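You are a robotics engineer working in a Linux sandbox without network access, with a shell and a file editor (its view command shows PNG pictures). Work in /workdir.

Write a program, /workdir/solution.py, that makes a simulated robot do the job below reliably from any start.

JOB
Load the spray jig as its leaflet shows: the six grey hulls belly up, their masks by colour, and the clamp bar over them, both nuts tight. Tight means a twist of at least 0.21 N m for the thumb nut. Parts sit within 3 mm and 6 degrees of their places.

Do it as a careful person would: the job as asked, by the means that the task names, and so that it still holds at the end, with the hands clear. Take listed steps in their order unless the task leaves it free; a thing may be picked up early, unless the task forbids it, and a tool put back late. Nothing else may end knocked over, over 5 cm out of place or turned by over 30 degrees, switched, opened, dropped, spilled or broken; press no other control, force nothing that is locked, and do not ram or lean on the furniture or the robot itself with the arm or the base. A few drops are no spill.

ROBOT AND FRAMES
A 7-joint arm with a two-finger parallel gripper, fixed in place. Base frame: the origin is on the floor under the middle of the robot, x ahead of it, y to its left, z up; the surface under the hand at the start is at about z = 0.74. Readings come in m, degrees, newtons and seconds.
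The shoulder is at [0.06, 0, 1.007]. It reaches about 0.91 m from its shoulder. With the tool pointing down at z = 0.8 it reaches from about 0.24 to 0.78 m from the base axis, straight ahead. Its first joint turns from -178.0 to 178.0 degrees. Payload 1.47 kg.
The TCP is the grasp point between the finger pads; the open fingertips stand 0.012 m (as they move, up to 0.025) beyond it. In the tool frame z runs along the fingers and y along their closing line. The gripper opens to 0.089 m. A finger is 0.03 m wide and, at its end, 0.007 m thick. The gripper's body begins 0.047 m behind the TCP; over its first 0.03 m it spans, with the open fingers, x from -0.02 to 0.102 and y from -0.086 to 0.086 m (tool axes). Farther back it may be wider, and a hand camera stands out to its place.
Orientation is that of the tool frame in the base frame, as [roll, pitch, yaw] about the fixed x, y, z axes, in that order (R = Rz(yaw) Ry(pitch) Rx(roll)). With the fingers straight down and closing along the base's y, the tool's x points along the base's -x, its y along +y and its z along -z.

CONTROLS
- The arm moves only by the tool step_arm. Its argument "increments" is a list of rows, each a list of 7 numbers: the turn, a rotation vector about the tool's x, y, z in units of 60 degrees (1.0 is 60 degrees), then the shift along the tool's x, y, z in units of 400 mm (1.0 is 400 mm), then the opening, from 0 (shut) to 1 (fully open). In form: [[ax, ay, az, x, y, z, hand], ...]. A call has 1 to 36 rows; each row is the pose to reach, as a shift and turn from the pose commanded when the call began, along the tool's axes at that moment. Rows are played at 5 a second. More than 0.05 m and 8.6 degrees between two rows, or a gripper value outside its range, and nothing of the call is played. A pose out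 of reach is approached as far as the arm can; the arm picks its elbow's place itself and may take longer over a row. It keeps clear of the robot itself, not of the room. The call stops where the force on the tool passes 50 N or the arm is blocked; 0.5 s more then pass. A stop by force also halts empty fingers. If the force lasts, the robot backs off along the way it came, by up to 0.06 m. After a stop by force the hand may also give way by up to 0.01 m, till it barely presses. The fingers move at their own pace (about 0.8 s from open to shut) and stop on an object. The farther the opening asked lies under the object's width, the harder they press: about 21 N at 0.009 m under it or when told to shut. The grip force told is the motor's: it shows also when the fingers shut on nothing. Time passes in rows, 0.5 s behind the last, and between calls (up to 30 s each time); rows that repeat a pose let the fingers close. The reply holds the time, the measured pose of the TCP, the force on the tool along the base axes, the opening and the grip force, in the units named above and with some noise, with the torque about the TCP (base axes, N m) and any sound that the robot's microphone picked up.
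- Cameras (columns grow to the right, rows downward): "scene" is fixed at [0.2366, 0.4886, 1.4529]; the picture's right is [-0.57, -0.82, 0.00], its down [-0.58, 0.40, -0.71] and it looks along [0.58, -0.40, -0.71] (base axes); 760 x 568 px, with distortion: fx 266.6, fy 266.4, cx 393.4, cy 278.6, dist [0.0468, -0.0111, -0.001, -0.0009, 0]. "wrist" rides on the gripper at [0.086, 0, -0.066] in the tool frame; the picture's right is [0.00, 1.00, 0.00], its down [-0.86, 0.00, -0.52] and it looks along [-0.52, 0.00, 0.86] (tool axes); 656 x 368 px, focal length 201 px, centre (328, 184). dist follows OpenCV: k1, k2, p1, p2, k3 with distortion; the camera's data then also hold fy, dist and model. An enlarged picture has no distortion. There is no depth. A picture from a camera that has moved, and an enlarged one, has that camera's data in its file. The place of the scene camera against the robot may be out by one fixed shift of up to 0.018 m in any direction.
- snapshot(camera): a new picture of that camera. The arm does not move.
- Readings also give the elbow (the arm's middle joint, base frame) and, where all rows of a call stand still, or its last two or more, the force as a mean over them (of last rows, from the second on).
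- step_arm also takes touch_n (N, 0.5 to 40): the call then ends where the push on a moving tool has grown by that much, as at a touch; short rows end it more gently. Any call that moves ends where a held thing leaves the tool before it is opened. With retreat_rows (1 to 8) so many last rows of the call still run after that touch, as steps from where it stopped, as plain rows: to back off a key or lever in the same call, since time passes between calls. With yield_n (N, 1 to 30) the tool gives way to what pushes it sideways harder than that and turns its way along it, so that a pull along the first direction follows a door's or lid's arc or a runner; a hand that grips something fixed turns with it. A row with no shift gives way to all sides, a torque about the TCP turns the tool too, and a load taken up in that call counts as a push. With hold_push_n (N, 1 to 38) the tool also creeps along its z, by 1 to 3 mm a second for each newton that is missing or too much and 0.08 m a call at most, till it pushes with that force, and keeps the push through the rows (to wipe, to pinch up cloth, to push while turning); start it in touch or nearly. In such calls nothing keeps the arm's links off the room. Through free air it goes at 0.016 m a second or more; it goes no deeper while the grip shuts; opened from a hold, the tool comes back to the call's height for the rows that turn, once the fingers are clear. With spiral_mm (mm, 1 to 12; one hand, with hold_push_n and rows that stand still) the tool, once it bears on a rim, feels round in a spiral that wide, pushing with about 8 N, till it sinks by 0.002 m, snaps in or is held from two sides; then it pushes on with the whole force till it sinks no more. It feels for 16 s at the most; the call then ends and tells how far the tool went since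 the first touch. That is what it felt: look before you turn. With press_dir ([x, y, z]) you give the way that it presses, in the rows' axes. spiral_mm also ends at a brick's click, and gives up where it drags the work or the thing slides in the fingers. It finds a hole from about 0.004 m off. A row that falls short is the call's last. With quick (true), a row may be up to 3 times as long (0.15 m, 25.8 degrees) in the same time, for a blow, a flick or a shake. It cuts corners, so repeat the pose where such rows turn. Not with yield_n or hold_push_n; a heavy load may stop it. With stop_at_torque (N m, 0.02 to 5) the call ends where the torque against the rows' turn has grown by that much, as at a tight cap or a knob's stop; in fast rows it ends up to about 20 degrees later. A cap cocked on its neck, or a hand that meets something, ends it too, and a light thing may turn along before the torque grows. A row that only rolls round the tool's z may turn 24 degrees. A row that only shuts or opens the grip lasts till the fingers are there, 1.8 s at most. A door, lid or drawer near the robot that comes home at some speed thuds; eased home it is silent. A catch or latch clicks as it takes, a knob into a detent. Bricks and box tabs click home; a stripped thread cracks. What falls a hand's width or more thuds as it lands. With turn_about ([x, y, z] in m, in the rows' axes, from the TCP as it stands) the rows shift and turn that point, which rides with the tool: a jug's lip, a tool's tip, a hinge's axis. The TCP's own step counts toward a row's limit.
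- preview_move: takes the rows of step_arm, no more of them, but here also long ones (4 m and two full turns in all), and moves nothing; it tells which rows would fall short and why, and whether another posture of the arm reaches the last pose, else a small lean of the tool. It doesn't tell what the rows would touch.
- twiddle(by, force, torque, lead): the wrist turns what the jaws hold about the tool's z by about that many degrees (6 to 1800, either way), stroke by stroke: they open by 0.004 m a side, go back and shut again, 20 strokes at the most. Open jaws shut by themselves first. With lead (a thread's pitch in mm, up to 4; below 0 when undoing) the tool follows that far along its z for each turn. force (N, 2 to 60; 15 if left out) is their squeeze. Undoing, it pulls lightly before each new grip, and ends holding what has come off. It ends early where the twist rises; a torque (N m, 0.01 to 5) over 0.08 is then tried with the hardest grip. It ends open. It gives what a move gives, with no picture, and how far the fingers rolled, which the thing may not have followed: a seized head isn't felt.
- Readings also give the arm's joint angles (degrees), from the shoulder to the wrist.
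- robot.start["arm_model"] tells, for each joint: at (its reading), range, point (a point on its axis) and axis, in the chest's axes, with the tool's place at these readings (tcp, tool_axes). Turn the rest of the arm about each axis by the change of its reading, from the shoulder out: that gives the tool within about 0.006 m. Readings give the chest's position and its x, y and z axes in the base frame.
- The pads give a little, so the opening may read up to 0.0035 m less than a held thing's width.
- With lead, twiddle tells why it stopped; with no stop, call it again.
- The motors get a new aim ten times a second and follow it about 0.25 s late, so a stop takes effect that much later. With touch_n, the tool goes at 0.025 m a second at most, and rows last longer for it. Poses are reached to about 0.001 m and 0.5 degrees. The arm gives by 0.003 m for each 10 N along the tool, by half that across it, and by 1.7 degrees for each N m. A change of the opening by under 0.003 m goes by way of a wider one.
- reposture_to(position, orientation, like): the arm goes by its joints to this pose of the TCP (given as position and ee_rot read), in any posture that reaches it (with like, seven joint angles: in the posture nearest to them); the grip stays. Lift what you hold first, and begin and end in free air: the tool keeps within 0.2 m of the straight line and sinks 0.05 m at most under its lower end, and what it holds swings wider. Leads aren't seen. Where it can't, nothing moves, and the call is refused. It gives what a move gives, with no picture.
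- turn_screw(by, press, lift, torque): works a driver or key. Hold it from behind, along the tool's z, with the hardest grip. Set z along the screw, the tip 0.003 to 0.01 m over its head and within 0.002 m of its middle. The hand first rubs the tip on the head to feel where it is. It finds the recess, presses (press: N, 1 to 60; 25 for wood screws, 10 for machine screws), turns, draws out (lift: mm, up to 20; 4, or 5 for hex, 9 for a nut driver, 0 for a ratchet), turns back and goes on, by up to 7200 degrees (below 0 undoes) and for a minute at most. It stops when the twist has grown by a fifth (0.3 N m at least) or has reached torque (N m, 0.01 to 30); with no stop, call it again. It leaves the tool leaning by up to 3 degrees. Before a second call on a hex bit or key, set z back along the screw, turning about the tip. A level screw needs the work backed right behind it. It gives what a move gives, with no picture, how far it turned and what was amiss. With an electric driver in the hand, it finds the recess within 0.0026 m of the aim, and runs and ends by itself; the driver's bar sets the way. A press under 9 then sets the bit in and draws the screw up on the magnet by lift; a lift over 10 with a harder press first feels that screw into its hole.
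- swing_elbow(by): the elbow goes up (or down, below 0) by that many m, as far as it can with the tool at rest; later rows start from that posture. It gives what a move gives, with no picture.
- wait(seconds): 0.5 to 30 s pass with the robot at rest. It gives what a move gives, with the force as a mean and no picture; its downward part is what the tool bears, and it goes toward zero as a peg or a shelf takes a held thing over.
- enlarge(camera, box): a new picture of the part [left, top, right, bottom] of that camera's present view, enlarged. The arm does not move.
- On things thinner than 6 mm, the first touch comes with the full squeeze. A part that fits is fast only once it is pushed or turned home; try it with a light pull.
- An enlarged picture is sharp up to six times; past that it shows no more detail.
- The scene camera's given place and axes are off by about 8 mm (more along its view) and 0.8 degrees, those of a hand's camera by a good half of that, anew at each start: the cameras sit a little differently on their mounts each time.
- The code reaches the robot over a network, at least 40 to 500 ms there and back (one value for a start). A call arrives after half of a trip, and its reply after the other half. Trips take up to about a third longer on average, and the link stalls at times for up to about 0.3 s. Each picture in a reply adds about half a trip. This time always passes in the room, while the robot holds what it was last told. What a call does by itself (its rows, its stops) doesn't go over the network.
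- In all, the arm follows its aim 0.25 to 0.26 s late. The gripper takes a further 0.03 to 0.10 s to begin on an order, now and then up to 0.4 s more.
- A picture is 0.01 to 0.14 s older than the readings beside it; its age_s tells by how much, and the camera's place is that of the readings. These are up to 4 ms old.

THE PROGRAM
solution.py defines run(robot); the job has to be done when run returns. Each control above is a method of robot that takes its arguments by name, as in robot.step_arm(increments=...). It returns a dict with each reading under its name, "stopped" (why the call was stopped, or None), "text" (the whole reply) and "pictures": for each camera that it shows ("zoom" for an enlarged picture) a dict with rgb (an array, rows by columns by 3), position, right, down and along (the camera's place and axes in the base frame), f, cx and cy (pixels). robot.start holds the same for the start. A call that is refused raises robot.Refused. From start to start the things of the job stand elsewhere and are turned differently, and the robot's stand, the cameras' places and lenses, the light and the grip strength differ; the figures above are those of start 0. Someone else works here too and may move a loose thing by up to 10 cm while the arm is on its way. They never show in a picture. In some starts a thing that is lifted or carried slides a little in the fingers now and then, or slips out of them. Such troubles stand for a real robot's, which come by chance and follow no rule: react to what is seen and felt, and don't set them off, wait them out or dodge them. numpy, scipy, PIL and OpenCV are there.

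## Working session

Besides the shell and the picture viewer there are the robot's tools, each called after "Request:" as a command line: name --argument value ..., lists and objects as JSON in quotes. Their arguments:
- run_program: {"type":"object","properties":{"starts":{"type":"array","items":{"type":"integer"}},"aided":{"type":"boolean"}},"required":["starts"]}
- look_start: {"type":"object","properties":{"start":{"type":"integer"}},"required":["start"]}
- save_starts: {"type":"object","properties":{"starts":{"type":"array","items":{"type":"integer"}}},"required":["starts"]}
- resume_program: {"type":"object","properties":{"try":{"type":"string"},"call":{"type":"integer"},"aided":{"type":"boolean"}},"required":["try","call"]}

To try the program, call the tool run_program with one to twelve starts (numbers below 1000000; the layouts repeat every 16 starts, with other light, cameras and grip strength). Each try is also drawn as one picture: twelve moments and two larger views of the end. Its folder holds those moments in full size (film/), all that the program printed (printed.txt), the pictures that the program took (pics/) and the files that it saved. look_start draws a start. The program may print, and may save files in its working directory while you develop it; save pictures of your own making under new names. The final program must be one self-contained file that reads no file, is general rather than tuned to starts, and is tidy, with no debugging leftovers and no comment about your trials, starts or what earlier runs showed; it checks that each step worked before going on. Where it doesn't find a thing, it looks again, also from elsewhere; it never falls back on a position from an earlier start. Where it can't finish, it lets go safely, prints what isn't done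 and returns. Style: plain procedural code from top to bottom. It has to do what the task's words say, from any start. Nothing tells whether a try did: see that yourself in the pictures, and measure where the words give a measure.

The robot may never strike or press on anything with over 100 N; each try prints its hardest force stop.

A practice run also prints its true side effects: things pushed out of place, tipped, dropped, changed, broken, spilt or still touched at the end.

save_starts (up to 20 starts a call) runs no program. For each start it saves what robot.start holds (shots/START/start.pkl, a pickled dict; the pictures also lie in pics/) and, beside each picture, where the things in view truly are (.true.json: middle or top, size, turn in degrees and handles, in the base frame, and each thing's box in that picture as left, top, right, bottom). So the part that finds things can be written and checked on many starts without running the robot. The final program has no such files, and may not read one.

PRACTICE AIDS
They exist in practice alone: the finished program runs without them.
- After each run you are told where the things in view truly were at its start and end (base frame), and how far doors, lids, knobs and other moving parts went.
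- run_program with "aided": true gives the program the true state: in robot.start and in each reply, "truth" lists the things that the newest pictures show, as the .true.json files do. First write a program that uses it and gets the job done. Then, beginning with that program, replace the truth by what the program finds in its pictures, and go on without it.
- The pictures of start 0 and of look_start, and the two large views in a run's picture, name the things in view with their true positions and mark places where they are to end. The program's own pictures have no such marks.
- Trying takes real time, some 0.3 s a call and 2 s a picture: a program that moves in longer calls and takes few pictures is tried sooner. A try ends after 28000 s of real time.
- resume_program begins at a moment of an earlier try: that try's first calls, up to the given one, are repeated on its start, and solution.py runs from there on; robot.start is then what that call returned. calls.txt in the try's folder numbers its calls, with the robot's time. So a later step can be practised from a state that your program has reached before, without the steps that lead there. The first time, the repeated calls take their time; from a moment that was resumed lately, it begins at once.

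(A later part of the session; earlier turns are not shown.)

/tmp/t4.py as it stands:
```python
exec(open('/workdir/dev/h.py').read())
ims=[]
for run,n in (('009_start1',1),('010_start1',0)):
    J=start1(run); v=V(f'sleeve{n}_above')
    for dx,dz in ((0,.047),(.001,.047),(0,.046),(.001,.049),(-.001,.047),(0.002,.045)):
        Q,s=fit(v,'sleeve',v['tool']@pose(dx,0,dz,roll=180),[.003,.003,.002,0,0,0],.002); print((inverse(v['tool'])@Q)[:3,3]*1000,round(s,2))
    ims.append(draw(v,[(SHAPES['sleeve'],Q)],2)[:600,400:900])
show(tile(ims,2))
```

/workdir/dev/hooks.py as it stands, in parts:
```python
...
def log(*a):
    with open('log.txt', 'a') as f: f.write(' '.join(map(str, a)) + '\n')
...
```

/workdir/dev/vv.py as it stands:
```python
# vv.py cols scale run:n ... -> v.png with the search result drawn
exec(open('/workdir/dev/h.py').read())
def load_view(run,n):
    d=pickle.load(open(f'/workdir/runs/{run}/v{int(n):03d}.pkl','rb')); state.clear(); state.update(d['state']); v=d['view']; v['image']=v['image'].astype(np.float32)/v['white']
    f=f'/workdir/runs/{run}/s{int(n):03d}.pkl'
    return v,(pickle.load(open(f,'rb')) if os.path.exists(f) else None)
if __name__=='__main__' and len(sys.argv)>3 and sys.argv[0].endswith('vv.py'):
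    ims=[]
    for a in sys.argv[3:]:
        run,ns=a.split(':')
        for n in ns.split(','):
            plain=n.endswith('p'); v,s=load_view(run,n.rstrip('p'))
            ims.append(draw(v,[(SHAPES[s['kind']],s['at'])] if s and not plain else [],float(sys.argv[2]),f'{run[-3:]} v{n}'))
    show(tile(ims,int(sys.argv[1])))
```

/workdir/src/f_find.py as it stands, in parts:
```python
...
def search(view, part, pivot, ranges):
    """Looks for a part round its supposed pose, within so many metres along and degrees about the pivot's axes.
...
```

```bash
cd /workdir; cat dev/t4.py dev/h.py dev/t14.py; grep -n "FORCED\|TROUBLE\|let_go" runs/015_start123/log.txt | head -30
```

```text
exec(open('/workdir/dev/h.py').read())
out=pickle.load(open('/workdir/dev/surveys.pkl','rb'))
masks=['green','brown','black','brown','green','black']
for r,(kept,b,fb) in out.items():
    if len(sys.argv)>1 and r[-3:] not in sys.argv[1:]: continue
    state.update(from_base=fb,jig=np.eye(4),board=b,parts=[],held=None)
    state['seats']=[{'kind': kind, 'colour': masks[number] if kind == 'mask' else KINDS[kind]['colours'][0],'pose': pose(place, 0, step['seat'], step['yaw'])} for kind, step in STEPS.items() for number, place in enumerate(step['places'])]
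    for p in kept:
        if p['kind']=='fallen sleeve':
            if p['pose'][1,3]>-.1: continue
            p.update(kind='sleeve',pose=p['pose']@FALLEN)
        elif is_round(p['kind']) and p['kind']!='washer': p['pose'][2,3]=.746 if abs(p['pose'][0,3])<.21 and p['pose'][1,3]>b[1,3]-.05 else .74
        elif p['kind']=='washer': p['pose'][2,3]=.753
        state['parts'].append(p)
    row=[]; t0=time.time(); worst=0
    try:
      for kind in STEPS:
        for _ in range(14):
            if not free_seats(kind): break
            t1=time.time(); part,way,plan=choose(kind); worst=max(worst,time.time()-t1); T=plan['tool']; tag=part['kind'][0]
            if way is dragging_plan: part['pose']=pose(*plan['pull'])@part['pose']; row.append('%sDRAG%d(%d)'%(tag,lean(T),np.linalg.norm(plan['pull'])*1000)); continue
            if way is looking_plan: part['measured']=True; row.append(tag+'LOOK'); continue
            grip=inverse(T)@plan['pose']
            seat=seat_for(part); c,g=best_goal(poses_in(seat) if way is seating_plan else free_spots(part),grip,plan['width'],solids(part))
            part['pose']=g; U=g@inverse(grip)
            if way is seating_plan: part['seat']=seat
            row.append('%s%s%s%s:%d>%d'%(tag,'' if way is seating_plan else 'ASIDE','~%d'%lean(T) if lean(T)>2 else '','!' if plan['opening']-plan['width']<.01 else '',posture(T)[2],posture(U)[2]))
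    except Trouble as e: row.append(str(e))
    print(r[-3:],'%.0fs/%.1f'%(time.time()-t0,worst),*row,flush=True)
# offline harness
import pickle,glob,sys,os,time
for f in sorted(glob.glob('/workdir/src/*.py')): exec(compile(open(f).read(),f,'exec'))
np.set_printoptions(precision=2,suppress=True,linewidth=200)
def reset(run,jig=None):
    state.clear(); state.update(from_base=np.eye(4),mount=CAMERA_MOUNT,offsets=[],white=np.float32([180,180,180]),focal=201.3,opening=FULL_OPENING)
    for f in sorted(glob.glob(f'/workdir/runs/{run}/*.pkl'))[:40]:
        d=pickle.load(open(f,'rb'))
        if 'reading' in d: note(d['reading']); develop(d)
        if d.get('jig'): jig=d['jig']
        elif d.get('truth'): jig=([t for t in d['truth'] if t['name']=='spray jig'] or [jig])[0]
    state['run']=run
    return pose(*jig['centre'][:2],0,jig['yaw']) if isinstance(jig,dict) else jig
def V(name):
    d=pickle.load(open(f'/workdir/runs/{state["run"]}/{name}.pkl','rb')); note(d['reading']); v=develop(d); state['offsets'].pop(); v['truth']=d.get('truth'); return v
def show(im,name='/workdir/v.png'):
    if im.dtype!=np.uint8: im=np.clip(im*190,0,255).astype(np.uint8)
    cv2.imwrite(name,np.ascontiguousarray(im[...,::-1]))
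def tile(ims,cols):
    h=max(i.shape[0] for i in ims); w=max(i.shape[1] for i in ims); out=[]
    for i in ims:
        if i.dtype!=np.uint8: i=np.clip(i*190,0,255).astype(np.uint8)
        o=np.zeros((h,w,3),np.uint8); o[:i.shape[0],:i.shape[1]]=i; out.append(o)
    while len(out)%cols: out.append(np.zeros_like(out[0]))
    return np.vstack([np.hstack(out[i:i+cols]) for i in range(0,len(out),cols)])
def draw(view,items,scale=1,text=None):
    im=np.clip(view['image']*190,0,255).astype(np.uint8); im=cv2.resize(im,None,fx=scale,fy=scale,interpolation=cv2.INTER_CUBIC)
    for shape,P in items:
        at=inverse(camera_of(view))@P; pts=apply(at,shape[:,0])
        k=showing(shape,inverse(at)[:3,3]); s=in_sight(view,pts)
        for p,ss in zip(project(view,pts[k]),s[k]):
            q=(p+.5)*scale-.5
            if np.abs(q).max()<5000: cv2.circle(im,tuple(np.round(q*16).astype(int)),10,(255,0,255) if ss else (0,120,255),-1,cv2.LINE_AA,4)
    if text: cv2.putText(im,text,(3,12),0,.45,(255,255,0),1)
    return im
RUNS=[f'011_start{s}' for s in (100,101,102,103,106,107,108,109,110,111)]
def calibrated(r):
    J=reset(r); state['from_base']=inverse(J); state['jig']=np.eye(4)
    balance(V('scan15'))
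    S=[]
    for n,side in zip('012345',(-1,1,-1,-1,1,1)): S+=sight_label(V('c'+n),side)
    sup=fit_labels(S,1)
    return J,S,sup
def start1(run='009_start1'):
    J=reset(run,pose(0.473,0.01,0,-90)); state['from_base']=inverse(J); state['jig']=np.eye(4)
    m=CAMERA_MOUNT.copy(); m[:3,:3]=Rotation.from_rotvec([0.2368,0.2165,-0.5523],degrees=True).as_matrix()@m[:3,:3]; m[:3,3]+=np.array([1.86,0.008,-1.119])/1000
    state['mount']=m; return J
NAMES={'primed hull':'hull','spray mask':'mask','spacer sleeve':'sleeve','clamp bar':'bar','thick washer':'washer','thumb nut':'nut'}
def truths(J,views):
    out={}
    for v in views:
        for t in v['truth'] or []:
            if t['name'] in NAMES: out[(NAMES[t['name']],*t['centre'][:2])]=(NAMES[t['name']],inverse(J)@pose(*t['centre'][:2],t['foot_top_z'][0],t['yaw']),t['tilt'])
    return list(out.values())

def residuals(view,shape,P,reach=6):
    """per point signed offsets in mm (outward positive for anticlockwise rims)"""
    at=inverse(camera_of(view))@P
    k=showing(shape,inverse(at)[:3,3])&in_sight(view,apply(at,shape[:,0]))
    o,w,_=edges_near(view,shape,lambda v:at,np.zeros(1),reach)
    i=np.argmax(w*np.exp(-.5*(o/reach*1.5)**2),1); r=np.arange(len(i))
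    return np.nonzero(k)[0],o[r,i]*apply(at,shape[k,0])[:,2]/view['focal']*1000,w[r,i]
exec(open('/workdir/dev/vv.py').read().split("if __name__")[0])
def fmt(P): return '%s y%.0f l%.0f' % (np.round(P[:3, 3] * 1000).astype(int), heading(P), lean(P))
run,n,kind=sys.argv[1:4]
load_view(run,n); print('shoulder',shoulder())
for p in state['parts']:
    if p['seat'] is None: print(p['kind'],fmt(p['pose']),p.get('measured'))
    if len(sys.argv)>4: p['measured']=True
t0=time.time(); part,way,plan=choose(kind); T=plan['tool']; print(way.__name__,fmt(part['pose']),'tool',fmt(T),hand_yaw(T),posture(T),plan['opening'],time.time()-t0)
if way is regrasping_plan:
    grip=inverse(T)@plan['pose']; c,g=best_goal(free_spots(part),grip,plan['width'],solids(part)); print('goal',fmt(g),'tool',fmt(g@inverse(grip)),posture(g@inverse(grip)))
141:FORCED DROP hull row 10 at [-112.7    0.   851.3]
143:TROUBLE lower a move was cut short: forced drop of hull
144:TROUBLE put_in_place a move was cut short: forced drop of hull
145:> let_go t145
221:> let_go t242
389:FORCED DROP mask row 13 at [ 92.    0.  861.2]
391:TROUBLE lower a move was cut short: forced drop of mask
392:TROUBLE put_in_place a move was cut short: forced drop of mask
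393:> let_go t414
451:FORCED DROP mask row 5 at [-21.3  -0.5 860.1]
453:TROUBLE lower a move was cut short: forced drop of mask
454:TROUBLE put_in_place a move was cut short: forced drop of mask
455:> let_go t479
743:FORCED DROP sleeve row 22 at [ 184.8 -120.   866.1]
745:TROUBLE lower a move was cut short: forced drop of sleeve
746:TROUBLE put_in_place a move was cut short: forced drop of sleeve
747:> let_go t767
789:TROUBLE choose no loose sleeve was found
790:> let_go t811
837:TROUBLE look_at a sleeve is not where it was thought to be
838:> let_go t860
886:TROUBLE look_at a sleeve is not where it was thought to be
887:> let_go t917
935:TROUBLE look_at a sleeve is not where it was thought to be
936:> let_go t973
984:TROUBLE look_at a sleeve is not where it was thought to be
985:> let_go t1030
1032:TROUBLE look_at a sleeve is not where it was thought to be
1033:> let_go t1086
```

```bash
cd /workdir; sed -n 205,226p runs/015_start123/log.txt | cut -c1-230; echo; sed -n 776,790p runs/015_start116/log.txt | cut -c1-200;  sed -n 894,906p runs/015_start116/log.txt | cut -c1-200; sed -n 1033,1060p runs/015_start116/log.txt | cut -c1-200
```

```text
  c106 t214 step 2 [ 28.3   0.3 790.2] hy90.3 l0.5 F[-0.3  0.2 -0.3] Tz-0.01 w40.9/28 q[-99  22  77 144 -37  37   9] m0.31,30,-17 touch 
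  c107 t216 step 3 [ 28.    1.4 785.6] hy90.3 l0.6 F[ 0.4  0.9 -0.7] Tz0.00 w40.9/28 q[-96  22  75 144 -38  37  10] m0.31,29,-17 touch stopped in row 3: the force on the tool changed by as much as was asked; the commanded pose now
< lower goal [ 28.7  -1.2 752. ] y90.3 l0.0 GAP 3.2
  c108 t233 step 2 [ 28.7   1.3 782.1] hy91.2 l0.5 F[1.8 1.2 4.2] Tz-0.59 w40.9/28 q[-94  21  73 144 -37  36   8] m0.31,28,-18 hold_ spira press  
      mean force: [-2.84, -4.25, 7.64]; joints allow a turn about the tool's z of: [190.0, -200.0]; the tool went since the first touch: [-0.0003, -0.0004, 0.0]
  c109 t235 step 1 [ 28.7   1.2 782.1] hy91.1 l0.5 F[-0.3 -0.7  0.2] Tz-0.01 w48.0/0 q[-94  21  73 144 -37  36   8] m0.31,28,-18  
  c110 t236 step 1 [ 28.4  -2.1 791.3] hy92.9 l0.5 F[ 1.1  0.3 -1.3] Tz-0.01 w48.0/0 q[-99  20  78 145 -35  36   5] m0.31,30,-20  
  c111 t237 step 3 [ 27.4  -1.2 824.4] hy92.9 l0.4 F[ 0.3 -0.2 -0.4] Tz0.04 w48.0/0 q[-114   20   94  144  -31   42    2] m0.31,36,-20  
> look_at t237
  photo v027 c112 zoom 2.5
  search v027 hull s0.65 [ 28.6   1.1 752.4] y90.8 l0.6 moved [ 2.3  0.1  0.4 -0.1  0.5  0.5]
< look_at hull [ 28.6   1.1 752.4] y90.8 l0.6
< put_in_place seated 3
> choose t237
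< choose seating_plan hull grey [-350.5   41.4  740.1] y-1.5 l0.0 tool [-350.5   41.4  769.1] y-1.5 l0.0 hy-1 open 54
  c113 t242 step 22 [-351.8   33.6  815.3] hy-0.4 l0.1 F[ 0.5 -0.2  0. ] Tz-0.04 w54.0/0 q[-116  -17  148  126   14   40  114] m0.40,39,123  
> let_go t242
  c114 t244 step 1 [-351.8   33.5  815.3] hy-0.3 l0.1 F[-0.3 -0.7 -0.5] Tz0.01 w58.1/0 q[-116  -17  148  126   14   40  114] m0.40,39,123  
  c115 t245 step 3 [-351.4   34.5  869.9] hy-0.3 l0.2 F[ 0.3 -0.3 -1.2] Tz0.02 w58.1/0 q[-112  -10  144  124    8   48  117] m0.41,47,123  
> follow_jig t245
  c116 t249 step 19 [  0.7 -60.6 979.5] hy90.1 l14.9 F[-0.2  0.   0.4] Tz0.01 w88.8/0 q[-135   70  132  151  -50   77   24] m0.27,54,-23  
  c117 t250 step 1 [  0.8 -60.5 979.5] hy90.1 l14.9 F[ 0.  -0.5 -0.1] Tz-0.03 w88.8/0 q[-135   70  132  151  -50   77   24] m0.27,54,-23  

  c398 t814 step 12 [  27.9 -170.3  822.2] hy119.8 l9.9 F[-0.2  0.8 -0.2] Tz0.01 w34.8/0 q[ 37   1   7 141  -7  47 -26] m0.34,46,-25  
> look_at t814
  photo v094 c399 zoom 5.0
  search v094 washer s0.76 [  28.5 -170.   752.7] y-0.0 l0.3 moved [ 0.   0.8  1.1 -0.3  0.  -0. ]
< look_at washer [  28.5 -170.   752.7] y-0.0 l0.3
> pick_up t814
  c400 t823 step 22 [  28.6 -169.7  810.4] hy45.0 l0.2 F[-0.5  0.   0. ] Tz-0.03 w34.8/0 q[ 44  -2  -3 149   0  33  41] m0.30,33,41  
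  c401 t826 step 7 [  27.3 -168.6  779.8] hy45.0 l0.2 F[ 0.3 -0.6 -0.6] Tz-0.01 w34.8/0 q[ 44   3  -2 150   0  27  41] m0.29,27,41 touch 
  c402 t826 step 1 [  28.9 -170.4  779.2] hy45.0 l0.1 F[ 0.  -0.1 -0.1] Tz0.00 w34.8/0 q[ 44   3  -2 150   0  27  41] m0.29,26,41  
  c403 t827 step 1 [  28.6 -170.1  774.7] hy45.0 l0.2 F[ 1.  -0.2 -0.2] Tz0.00 w34.8/0 q[ 44   4  -2 150   0  26  41] m0.29,26,41 touch 
  c404 t828 step 1 [  28.6 -170.3  774.7] hy45.3 l0.2 F[ 0.  -0.7  0.1] Tz0.13 w27.8/28 q[ 44   4  -2 150   0  26  41] m0.29,26,40  
  c405 t830 step 1 [  28.6 -170.3  774.7] hy44.8 l0.2 F[-0.6 -0.9 -0.2] Tz0.04 w35.5/0 q[ 44   4  -2 150   0  26  41] m0.29,26,41  
TROUBLE pick_up the fingers did not close on the washer as planned
> let_go t830
  c406 t831 step 1 [  28.5 -170.2  774.7] hy44.8 l0.2 F[-0.4 -0.2  0. ] Tz-0.02 w39.0/0 q[ 44   4  -2 150   0  26  41] m0.29,26,41  
< look_at washer [  28.7 -170.   752.9] y0.0 l0.2
> pick_up t945
  c452 t955 step 23 [  27.7 -169.4  810.6] hy120.0 l0.1 F[-0.5 -1.  -0.4] Tz0.00 w35.3/0 q[ 35  -2   7 149   1  33 -34] m0.30,32,-33  
  c453 t957 step 7 [  27.7 -170.4  779.2] hy120.0 l0.1 F[ 0.   0.1 -0.2] Tz-0.03 w35.3/0 q[ 34   3   7 150  -1  27 -33] m0.29,26,-33 touch 
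  c454 t958 step 1 [  28.7 -169.5  780.6] hy120.0 l0.1 F[ 0.2 -0.2 -0.2] Tz-0.03 w35.3/0 q[ 34   3   7 150  -1  27 -33] m0.29,26,-33  
  c455 t959 step 1 [  28.9 -170.6  779.3] hy120.0 l0.1 F[-0.2  0.  -0.3] Tz-0.01 w35.3/0 q[ 34   3   7 150  -1  27 -33] m0.29,26,-33  
  c456 t960 step 1 [  29.3 -169.8  775.3] hy120.0 l0.1 F[-0.1  0.5  0.4] Tz-0.01 w35.3/0 q[ 34   4   7 150  -1  26 -33] m0.29,25,-33 touch 
  c457 t961 step 1 [  29.1 -169.9  775.4] hy119.8 l0.1 F[ 0.4  0.  -0.3] Tz-0.12 w21.5/28 q[ 34   4   7 150  -1  26 -33] m0.29,25,-33  
  c458 t962 step 4 [  29.2 -169.5  796.3] hy120.0 l0.1 F[-0.2 -0.2 -0.6] Tz-0.02 w21.5/28 q[ 34   0   7 150   0  30 -34] m0.29,30,-33  
> put_in_place t962
> lower t962
TROUBLE lower the washer cannot be set down as it is held
TROUBLE put_in_place the washer cannot be set down as it is held
< look_at washer [ -24.2 -179.2  753.1] y0.0 l0.3
> pick_up t1104
  c515 t1107 step 2 [ -25.1 -179.1  806.2] hy90.2 l0.1 F[-0.3 -0.2 -0.1] Tz0.01 w35.0/0 q[ 31  -3  19 151   2  32   3] m0.29,31,4  
  c516 t1109 step 7 [ -23.8 -178.7  775. ] hy90.2 l0.1 F[-0.3  0.6  0.2] Tz0.00 w35.0/0 q[ 31   3  18 152  -2  26   6] m0.28,25,4 touch 
  c517 t1110 step 1 [ -23.8 -178.9  776.1] hy89.7 l0.1 F[-0.4 -0.3  0.5] Tz0.04 w35.0/0 q[ 31   2  18 152  -2  26   6] m0.28,25,5  
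  c518 t1111 step 1 [ -24.7 -179.6  776.2] hy89.7 l0.1 F[-0.1  0.1 -0.1] Tz0.01 w21.9/28 q[ 31   2  19 152  -2  26   6] m0.28,25,5  
  c519 t1113 step 4 [ -25.5 -179.6  796.4] hy89.7 l0.4 F[0.4 0.4 0.5] Tz-0.02 w21.9/27 q[ 31  -2  19 151   0  30   5] m0.29,30,5  
> put_in_place t1113
> lower t1113
  c520 t1118 step 23 [-207.    -7.2  844.5] hy179.7 l0.2 F[-0.6 -0.3 -0.6] Tz0.00 w21.9/28 q[ 44  29  26 102 -16  53 -58] m0.50,51,-67  
  photo v124 c521 zoom 5.4
  search v124 washer s0.82 [-206.9   -7.   821.4] y89.7 l0.9 moved [ 0.  -0.2 -0.2 -0.9  0.2 -0. ]
  c522 t1120 step 2 [-208.    -6.   835.4] hy179.8 l0.9 F[-0.4 -0.7  0.6] Tz-0.02 w21.9/28 q[ 44  30  26 102 -16  51 -58] m0.50,49,-68 touch 
  c523 t1121 step 1 [-208.2   -5.8  836.8] hy179.8 l0.9 F[ 0.7  0.6 -0.1] Tz0.02 w21.9/28 q[ 44  30  26 102 -16  51 -58] m0.50,49,-68  
  c524 t1122 step 1 [-207.    -5.2  836.6] hy179.8 l0.9 F[-0.4 -0.6  0.2] Tz-0.02 w21.9/28 q[ 44  30  26 102 -16  51 -58] m0.50,49,-68  
  c525 t1123 step 1 [-207.4   -6.9  836.6] hy179.8 l0.9 F[-0.8 -0.2  0.3] Tz0.00 w21.9/28 q[ 44  30  26 102 -16  51 -58] m0.50,49,-68  
  c526 t1124 step 1 [-208.1   -5.5  835.3] hy-179.7 l0.9 F[ 0.1  0.1 -0.6] Tz-0.01 w21.9/28 q[ 44  30  26 102 -16  51 -58] m0.50,49,-69  
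  c527 t1125 step 4 [-207.7   -5.5  831.5] hy-179.8 l0.9 F[0.2 0.3 0.3] Tz0.00 w21.9/28 q[ 44  31  26 102 -16  50 -58] m0.50,48,-69 touch stopped in row 3: the force on the tool changed by as much as 
< lower goal [-208.3   -6.1  797. ] y89.9 l0.0 GAP 11.2
  c528 t1128 step 2 [-207.2   -5.6  819.9] hy-179.8 l1.0 F[0.4 0.7 0.8] Tz-0.02 w21.9/28 q[ 44  32  26 103 -16  49 -58] m0.50,47,-69 hold_ spira press stopped in row 2: it sank and bears again, or is 
      mean force: [-0.58, -1.35, 4.43]; joints allow a turn about the tool's z of: [280.0, -140.0]; the tool went since the first touch: [0.0003, -0.0008, -0.0119]; stopped in row 2: it sank and bears
  c529 t1129 step 1 [-207.2   -5.6  819.9] hy-179.8 l1.0 F[-0.4  0.  -1.3] Tz0.00 w28.7/0 q[ 44  32  26 103 -16  49 -58] m0.50,47,-69  
  c530 t1130 step 1 [-207.2   -6.1  831.6] hy-179.8 l1.1 F[ 0.7 -0.6  0.2] Tz-0.05 w28.7/0 q[ 44  30  26 102 -16  50 -58] m0.50,48,-69  
  c531 t1132 step 3 [-206.8   -6.3  864.6] hy-179.8 l1.0 F[-0.8  0.3  0.3] Tz0.00 w28.7/0 q[ 43  28  28 101 -14  54 -59] m0.50,53,-69  
> look_at t1132
  photo v125 c532 zoom 6.0
  search v125 washer s0.66 [-208.1   -5.2  797.1] y89.9 l0.2 moved [ 0.8 -0.2  0.1  0.2 -0.  -0. ]
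< look_at washer [-208.1   -5.2  797.1] y89.9 l0.2
```

```bash
cd /workdir; cat > dev/post.py <<'E'
import re,sys,glob,numpy as np
for f in sorted(glob.glob('/workdir/runs/%s_*/log.txt'%sys.argv[1])):
    Q=[];M=[]
    for l in open(f):
        m=re.search(r' c(\d+) .* q\[([^\]]*)\] m([\d.]+),(-?\d+),(-?\d+)',l)
        if m: Q.append([int(m[1])]+list(map(int,m[2].split()))+[int(m[5])])
    Q=np.array(Q)
    side=np.abs(np.sin(np.radians(Q[:,2]))*np.sin(np.radians(Q[:,3])))
    print(f.split('/')[-2],len(Q),'q1',Q[:,1].min(),Q[:,1].max(),'q2',Q[:,2].min(),Q[:,2].max(),'|q3|>90: %d'%(np.abs(Q[:,3])>90).sum(),'side max %.2f'%side.max(),'n>.4',(side>.4).sum(),'q7',Q[:,7].min(),Q[:,7].max(),'q7err',np.abs(Q[:,7]-Q[:,8]).max(), 'q4max',Q[:,4].max())
E
python dev/post.py "01[2345]"; grep -n " c[0-9]* " runs/015_start123/log.txt | sed -n '40,135p' | awk 'NR%2==0' | sed 's/F\[[^]]*\]//; s/Tz[^ ]*//' | cut -c1-130
```

```text
012_start100 599 q1 -2 109 q2 -30 69 |q3|>90: 0 side max 0.49 n>.4 62 q7 -134 139 q7err 22 q4max 153
012_start104 213 q1 -157 78 q2 -48 65 |q3|>90: 30 side max 0.68 n>.4 13 q7 -148 149 q7err 325 q4max 169
012_start107 389 q1 -70 129 q2 -68 46 |q3|>90: 28 side max 0.73 n>.4 50 q7 -152 152 q7err 63 q4max 178
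012_start110 360 q1 -12 59 q2 -30 68 |q3|>90: 0 side max 0.37 n>.4 0 q7 -136 138 q7err 15 q4max 158
013_start100 214 q1 14 92 q2 -30 44 |q3|>90: 0 side max 0.51 n>.4 28 q7 -130 175 q7err 345 q4max 153
013_start101 243 q1 16 86 q2 -40 51 |q3|>90: 0 side max 0.42 n>.4 7 q7 -137 175 q7err 345 q4max 162
013_start103 240 q1 4 83 q2 -32 37 |q3|>90: 0 side max 0.35 n>.4 0 q7 -137 167 q7err 15 q4max 154
013_start106 211 q1 16 96 q2 -38 36 |q3|>90: 0 side max 0.52 n>.4 16 q7 -137 175 q7err 344 q4max 162
014_start107 435 q1 -86 80 q2 -53 64 |q3|>90: 16 side max 0.66 n>.4 19 q7 -147 140 q7err 38 q4max 176
014_start110 444 q1 -123 56 q2 -60 81 |q3|>90: 116 side max 0.86 n>.4 143 q7 -151 142 q7err 42 q4max 160
014_start112 475 q1 -42 44 q2 -51 52 |q3|>90: 0 side max 0.51 n>.4 18 q7 -134 155 q7err 34 q4max 174
014_start121 302 q1 -96 112 q2 -67 65 |q3|>90: 40 side max 0.69 n>.4 26 q7 -139 139 q7err 26 q4max 169
015_start116 567 q1 -82 107 q2 -51 70 |q3|>90: 0 side max 0.55 n>.4 7 q7 -101 143 q7err 36 q4max 152
015_start118 274 q1 -47 70 q2 -43 54 |q3|>90: 0 side max 0.42 n>.4 10 q7 -140 149 q7err 25 q4max 157
015_start121 666 q1 -96 112 q2 -60 68 |q3|>90: 159 side max 0.85 n>.4 104 q7 -149 140 q7err 37 q4max 161
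015_start123 374 q1 -146 18 q2 -61 70 |q3|>90: 86 side max 0.81 n>.4 48 q7 -108 154 q7err 52 q4max 170
76:  c41 t91 step 25 [156.2  -0.5 796.7] hy90.3 l0.4   w41.4/27 q[-42  12   8 134  -3  34 -32] m0.37,34,-34  
79:  c43 t93 step 2 [156.7   0.4 790.6] hy90.3 l0.4   w41.4/28 q[-42  13   8 134  -4  34 -32] m0.37,33,-34 touch 
81:  c45 t94 step 1 [155.9   0.5 790.3] hy89.8 l0.4   w41.4/28 q[-42  13   8 134  -4  34 -31] m0.37,33,-33  
83:  c47 t96 step 1 [156.    0.9 790.4] hy90.3 l0.4   w41.4/29 q[-42  13   8 134  -4  34 -32] m0.37,33,-33  
86:  c49 t99 step 1 [156.5   1.  782.4] hy89.8 l0.2   w48.1/0 q[-42  14   8 135  -4  32 -31] m0.37,31,-33  
88:  c51 t101 step 3 [158.6   2.1 827.5] hy89.8 l0.3   w48.1/0 q[-42   8   8 133  -2  39 -32] m0.37,39,-33  
96:  c53 t106 step 21 [-352.9  -94.   815.9] hy0.7 l0.3   w53.9/0 q[-37 -12  83 147  21  36 118] m0.30,34,133  
102:  c55 t108 step 2 [-352.5  -94.6  800. ] hy0.6 l0.1   w53.9/0 q[-50 -10  95 148  19  33 120] m0.30,31,133  
104:  c57 t111 step 1 [-352.   -94.7  769.4] hy0.6 l0.1   w53.9/0 q[-68 -16 115 147  31  29 111] m0.30,25,133  
106:  c59 t114 step 4 [-351.9  -93.4  789.3] hy0.1 l0.2   w40.6/28 q[-58 -12 105 148  22  31 117] m0.30,28,133  
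110:  photo v016 c61 zoom 1.9
113:  c63 t122 step 3 [ 92.3  -0.1 781.7] hy90.3 l0.2   w40.6/28 q[-108   52   82  136  -66   59   18] m0.33,29,-27 touch stopped 
116:  c65 t124 step 1 [ 91.5  -1.2 793.2] hy90.3 l0.1   w48.0/0 q[-109   52   84  136  -65   60   18] m0.33,31,-27  
119:  photo v017 c67 zoom 2.6
127:  photo v018 c69 zoom 2.2
132:  c71 t135 step 7 [-381.5  -23.8  769.6] hy3.9 l0.1   w53.9/0 q[-98 -22 139 132  26  33 108] m0.37,30,126 touch 
134:  c73 t137 step 1 [-380.8  -24.6  769.6] hy3.5 l0.1   w53.9/0 q[-97 -22 139 133  26  33 108] m0.37,30,127  
136:  c75 t138 step 1 [-382.1  -24.6  769.5] hy4.0 l0.1   w53.9/0 q[-97 -22 139 133  26  33 108] m0.37,30,126  
138:  c77 t142 step 4 [-381.3  -25.7  789.8] hy3.5 l0.1   w41.4/27 q[-94 -19 135 133  23  36 111] m0.37,33,127  
146:  c79 t147 step 1 [ -8.2   1.  852.6] hy82.7 l0.4   w0.0/23 q[-116   31  103  144  -40   52   25] m0.31,41,-5  
148:  c81 t149 step 1 [ -8.    0.9 872.6] hy82.7 l0.4   w19.9/0 q[-118   33  108  142  -39   56   25] m0.32,45,-5  
151:  c83 t152 step 1 [  1.2 -60.  979.1] hy89.7 l14.9   w88.7/0 q[-143   64  135  152  -44   71   20] m0.27,53,-22  
153:  photo v020 c85 zoom 5.9
157:  c87 t158 step 1 [281.3  14.8 969.6] hy-0.1 l21.9   w88.7/0 q[-114   13   79  117  -39   53   76] m0.44,47,65  
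159:  c89 t168 step 18 [  -1.1 -131.2  970.6] hy89.8 l0.1   w88.7/0 q[-146   64  140  151  -35   87   16] m0.27,72,-21  
161:  photo v022 c91 zoom 1.3
163:  c93 t180 step 1 [-278.4   17.7  969.2] hy179.8 l21.8   w88.7/0 q[-83  46 111 133 -28  57 -45] m0.37,55,-86  
165:  c95 t192 step 18 [ -1.  -58.3 980.1] hy89.8 l14.9   w88.7/0 q[-144   62  136  152  -43   69   19] m0.27,53,-22  
167:  photo v024 c97 zoom 1.6
192:  photo v025 c99 zoom 2.2
197:  c101 t207 step 7 [-120.3    3.3  787.4] hy60.1 l0.4   w53.9/0 q[-108   -5  113  149   10   29   27] m0.29,28,33 touch 
199:  c103 t210 step 4 [-121.5    3.5  807.2] hy60.1 l0.5   w40.9/28 q[-107    4  110  149   -7   33   39] m0.30,32,33  
203:  photo v026 c105 zoom 1.9
206:  c107 t216 step 3 [ 28.    1.4 785.6] hy90.3 l0.6   w40.9/28 q[-96  22  75 144 -38  37  10] m0.31,29,-17 touch stopped in row
210:  c109 t235 step 1 [ 28.7   1.2 782.1] hy91.1 l0.5   w48.0/0 q[-94  21  73 144 -37  36   8] m0.31,28,-18  
212:  c111 t237 step 3 [ 27.4  -1.2 824.4] hy92.9 l0.4   w48.0/0 q[-114   20   94  144  -31   42    2] m0.31,36,-20  
220:  c113 t242 step 22 [-351.8   33.6  815.3] hy-0.4 l0.1   w54.0/0 q[-116  -17  148  126   14   40  114] m0.40,39,123  
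223:  c115 t245 step 3 [-351.4   34.5  869.9] hy-0.3 l0.2   w58.1/0 q[-112  -10  144  124    8   48  117] m0.41,47,123  
226:  c117 t250 step 1 [  0.8 -60.5 979.5] hy90.1 l14.9   w88.8/0 q[-135   70  132  151  -50   77   24] m0.27,54,-23  
228:  photo v029 c119 zoom 6.0
232:  c121 t256 step 1 [281.1  16.5 970.7] hy-0.1 l22.0   w88.8/0 q[-116   26   88  115  -52   62   84] m0.44,47,65  
234:  c123 t266 step 18 [   0.5 -130.   967.8] hy89.9 l0.3   w88.8/0 q[-138   70  136  150  -41   92   22] m0.27,71,-20  
236:  photo v031 c125 zoom 1.3
238:  c127 t278 step 1 [-280.8   18.1  970. ] hy-179.8 l21.9   w88.8/0 q[-76  59 110 131 -42  65 -35] m0.37,55,-87  
240:  c129 t289 step 18 [ -0.6 -61.6 978.7] hy89.9 l14.8   w88.8/0 q[-136   70  133  151  -49   77   24] m0.27,54,-22  
242:  photo v033 c131 zoom 1.6
267:  photo v034 c133 zoom 2.3
272:  c135 t304 step 6 [-349.9   42.5  768.9] hy-1.5 l0.3   w54.0/0 q[-118  -25  150  125   21   35  109] m0.41,33,124 touch 
```

```bash
cd /workdir; sed -n '112,118p' runs/015_start123/calls.txt | cut -c1-150; cat > solution.py <<'E'
import numpy as np
def run(robot):
    def p(n,r): print(n, r['t'], r['position'], r['ee_rot'], np.round(r['joint angles']), r['elbow'], r['stopped'])
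    p('start', robot.start)
    for by in (0.3, 0.3):
        try:
            r = robot.swing_elbow(by=by); p('swing', r); print(r['text'][-300:])
        except robot.Refused as e: print('refused', e)
    p('move', robot.step_arm(increments=[[0,0,0,0,0.1*k,0,1] for k in range(1,6)]))
    try: p('swing', robot.swing_elbow(by=0.3))
    except robot.Refused as e: print('refused', e)
E
```

```text
112 237.0 s enlarge
113 242.5 s step_arm
114 243.6 s step_arm
115 245.0 s step_arm
116 249.4 s step_arm
117 250.3 s step_arm
118 250.5 s enlarge
```

Request:
resume_program --try "015_start123" --call 117

```text
start 123: the program ran to its end; ended at 256 s after 4 calls; force stops 0; side effects: none; picture: runs/016_start123/film.png
truly, at the start (base frame, m): spray jig middle [0.423, -0.09, 0.775], turned -90.0 degrees; primed hull middle [0.252, 0.272, 0.749], turned 58.0 degrees; primed hull middle [0.332, 0.259, 0.749], turned -90.0 degrees; primed hull middle [0.402, 0.289, 0.749], turned -87.0 degrees; primed hull middle [0.468, 0.257, 0.749], turned -92.0 degrees; primed hull middle [0.56, 0.229, 0.749], turned -93.0 degrees; spray mask middle [0.417, -0.413, 0.754], turned -90.0 degrees; spray mask middle [0.271, -0.461, 0.754], turned -82.0 degrees; spray mask middle [0.345, -0.43, 0.754], turned -88.0 degrees; spray mask middle [0.528, -0.358, 0.754], turned 176.0 degrees; spray mask middle [0.625, -0.47, 0.754], turned -98.0 degrees; spray mask middle [0.546, -0.469, 0.754], turned 84.0 degrees; clamp bar middle [0.319, -0.117, 0.758], turned -90.0 degrees; spacer sleeve middle [0.428, 0.178, 0.758], turned 149.0 degrees; thick washer middle [0.265, -0.092, 0.755], turned 90.0 degrees; spacer sleeve middle [0.224, -0.23, 0.748], turned -89.0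 degrees
truly, at the end (base frame, m): spray jig middle [0.423, -0.09, 0.775], turned -90.0 degrees; primed hull middle [0.424, -0.25, 0.761], turned 0.0 degrees; primed hull middle [0.424, -0.185, 0.761], turned 0.0 degrees; primed hull middle [0.424, -0.122, 0.761], turned 1.0 degrees; primed hull middle [0.468, 0.257, 0.749], turned -92.0 degrees; primed hull middle [0.56, 0.229, 0.749], turned -93.0 degrees; spray mask middle [0.417, -0.413, 0.754], turned -90.0 degrees; spray mask middle [0.271, -0.461, 0.754], turned -82.0 degrees; spray mask middle [0.345, -0.43, 0.754], turned -88.0 degrees; spray mask middle [0.528, -0.358, 0.754], turned 176.0 degrees; spray mask middle [0.625, -0.47, 0.754], turned -98.0 degrees; spray mask middle [0.546, -0.469, 0.754], turned 84.0 degrees; clamp bar middle [0.319, -0.117, 0.758], turned -90.0 degrees; spacer sleeve middle [0.428, 0.178, 0.758], turned 149.0 degrees; thick washer middle [0.265, -0.092, 0.755], turned 90.0 degrees; spacer sleeve middle [0.224, -0.23, 0.748], turned -89.0 degrees
start 250.3 [0.3642, -0.0939, 0.9796] [-179.7, -14.9, -0.3] [-135.   70.  132.  151.  -50.   77.   24.] [-0.0999, -0.2121, 1.1388] None
swing 251.8 [0.3643, -0.094, 0.9795] [-179.7, -14.9, -0.3] [-168.   49.  152.  154.  -21.   57.   -0.] [-0.1201, -0.0643, 1.236] None
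0.01, 0.0, 0.01]
width: 0.0886
finger_force: 0.1
joint angles: [-168.0, 48.7, 152.1, 154.4, -21.4, 57.3, -0.2]
elbow: [-0.1201, -0.0643, 1.236]
out of reach, approached as far as the arm can: row 1
chest position: [0.0002, -0.0, 1.0071]
chest axes: [[1.0, 0.0, 0.0], [0.0, 1.0, 0.0], [0.0, 0.0, 1.0]]
swing 252.8 [0.3642, -0.0939, 0.9795] [-179.7, -14.9, -0.3] [-173.   47.  156.  155.  -17.   56.   -4.] [-0.1175, -0.0415, 1.24] None
0.02, -0.05, 0.0]
width: 0.0886
finger_force: 0.0
joint angles: [-173.2, 47.1, 156.3, 154.7, -16.8, 55.9, -4.0]
elbow: [-0.1175, -0.0415, 1.24]
out of reach, approached as far as the arm can: row 1
chest position: [0.0002, -0.0, 1.0071]
chest axes: [[1.0, 0.0, 0.0], [0.0, 1.0, 0.0], [0.0, 0.0, 1.0]]
move 254.5 [0.3638, -0.2932, 0.9783] [-179.5, -14.9, -0.3] [-153.   45.  116.  133.  -36.   61.  -18.] [-0.0883, -0.1274, 1.2311] None
swing 255.8 [0.363, -0.2927, 0.9782] [-179.7, -14.9, -0.3] [-170.   29.  127.  135.  -16.   53.  -33.] [-0.048, -0.0599, 1.2775] None
```

```bash
cd /workdir; cat > solution.py <<'E'
import numpy as np
def run(robot):
    def p(n,r): print(n, r['t'], r['position'], r['ee_rot'], np.round(r['joint angles']), r['elbow'], r['stopped'])
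    r = robot.step_arm(increments=[[0,0,0,0,0,-0.085*k,1] for k in range(1,4)]); p('up', r)
    try:
        r = robot.reposture_to(position=r['position'], orientation=r['ee_rot'], like=[-15, -25, 0, 125, 0, 85, 0]); p('re', r); print(r['text'][-200:])
    except robot.Refused as e: print('refused', e)
E
```

```text
(no output)
```

Request:
resume_program --try "015_start123" --call 117

```text
start 123: the program ran to its end; ended at 258 s after 2 calls; force stops 0; side effects: none; picture: runs/017_start123/film.png
truly, at the start (base frame, m): spray jig middle [0.423, -0.09, 0.775], turned -90.0 degrees; primed hull middle [0.252, 0.272, 0.749], turned 58.0 degrees; primed hull middle [0.332, 0.259, 0.749], turned -90.0 degrees; primed hull middle [0.402, 0.289, 0.749], turned -87.0 degrees; primed hull middle [0.468, 0.257, 0.749], turned -92.0 degrees; primed hull middle [0.56, 0.229, 0.749], turned -93.0 degrees; spray mask middle [0.417, -0.413, 0.754], turned -90.0 degrees; spray mask middle [0.271, -0.461, 0.754], turned -82.0 degrees; spray mask middle [0.345, -0.43, 0.754], turned -88.0 degrees; spray mask middle [0.528, -0.358, 0.754], turned 176.0 degrees; spray mask middle [0.625, -0.47, 0.754], turned -98.0 degrees; spray mask middle [0.546, -0.469, 0.754], turned 84.0 degrees; clamp bar middle [0.319, -0.117, 0.758], turned -90.0 degrees; spacer sleeve middle [0.428, 0.178, 0.758], turned 149.0 degrees; thick washer middle [0.265, -0.092, 0.755], turned 90.0 degrees; spacer sleeve middle [0.224, -0.23, 0.748], turned -89.0 degrees
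truly, at the end (base frame, m): spray jig middle [0.423, -0.09, 0.775], turned -90.0 degrees; primed hull middle [0.424, -0.25, 0.761], turned 0.0 degrees; primed hull middle [0.424, -0.185, 0.761], turned 0.0 degrees; primed hull middle [0.424, -0.122, 0.761], turned 1.0 degrees; primed hull middle [0.468, 0.257, 0.749], turned -92.0 degrees; primed hull middle [0.56, 0.229, 0.749], turned -93.0 degrees; spray mask middle [0.417, -0.413, 0.754], turned -90.0 degrees; spray mask middle [0.271, -0.461, 0.754], turned -82.0 degrees; spray mask middle [0.345, -0.43, 0.754], turned -88.0 degrees; spray mask middle [0.528, -0.358, 0.754], turned 176.0 degrees; spray mask middle [0.625, -0.47, 0.754], turned -98.0 degrees; spray mask middle [0.546, -0.469, 0.754], turned 84.0 degrees; clamp bar middle [0.319, -0.117, 0.758], turned -90.0 degrees; spacer sleeve middle [0.428, 0.178, 0.758], turned 149.0 degrees; thick washer middle [0.265, -0.092, 0.755], turned 90.0 degrees; spacer sleeve middle [0.224, -0.23, 0.748], turned -89.0 degrees
up 251.6 [0.3371, -0.0932, 1.0766] [-179.7, -15.0, -0.3] [-134.   70.  146.  139.  -39.   91.   23.] [-0.0999, -0.2079, 1.1456] None
re 257.8 [0.3373, -0.0932, 1.0766] [-179.7, -14.9, -0.3] [-23. -49.  -0. 142.   6.  73. -24.] [-0.1134, 0.0751, 1.2398] None
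 0.1
joint angles: [-22.9, -49.0, -0.1, 142.1, 6.1, 73.2, -23.9]
elbow: [-0.1134, 0.0751, 1.2398]
chest position: [0.0002, -0.0, 1.0071]
chest axes: [[1.0, 0.0, 0.0], [0.0, 1.0, 0.0], [0.0, 0.0, 1.0]]
```

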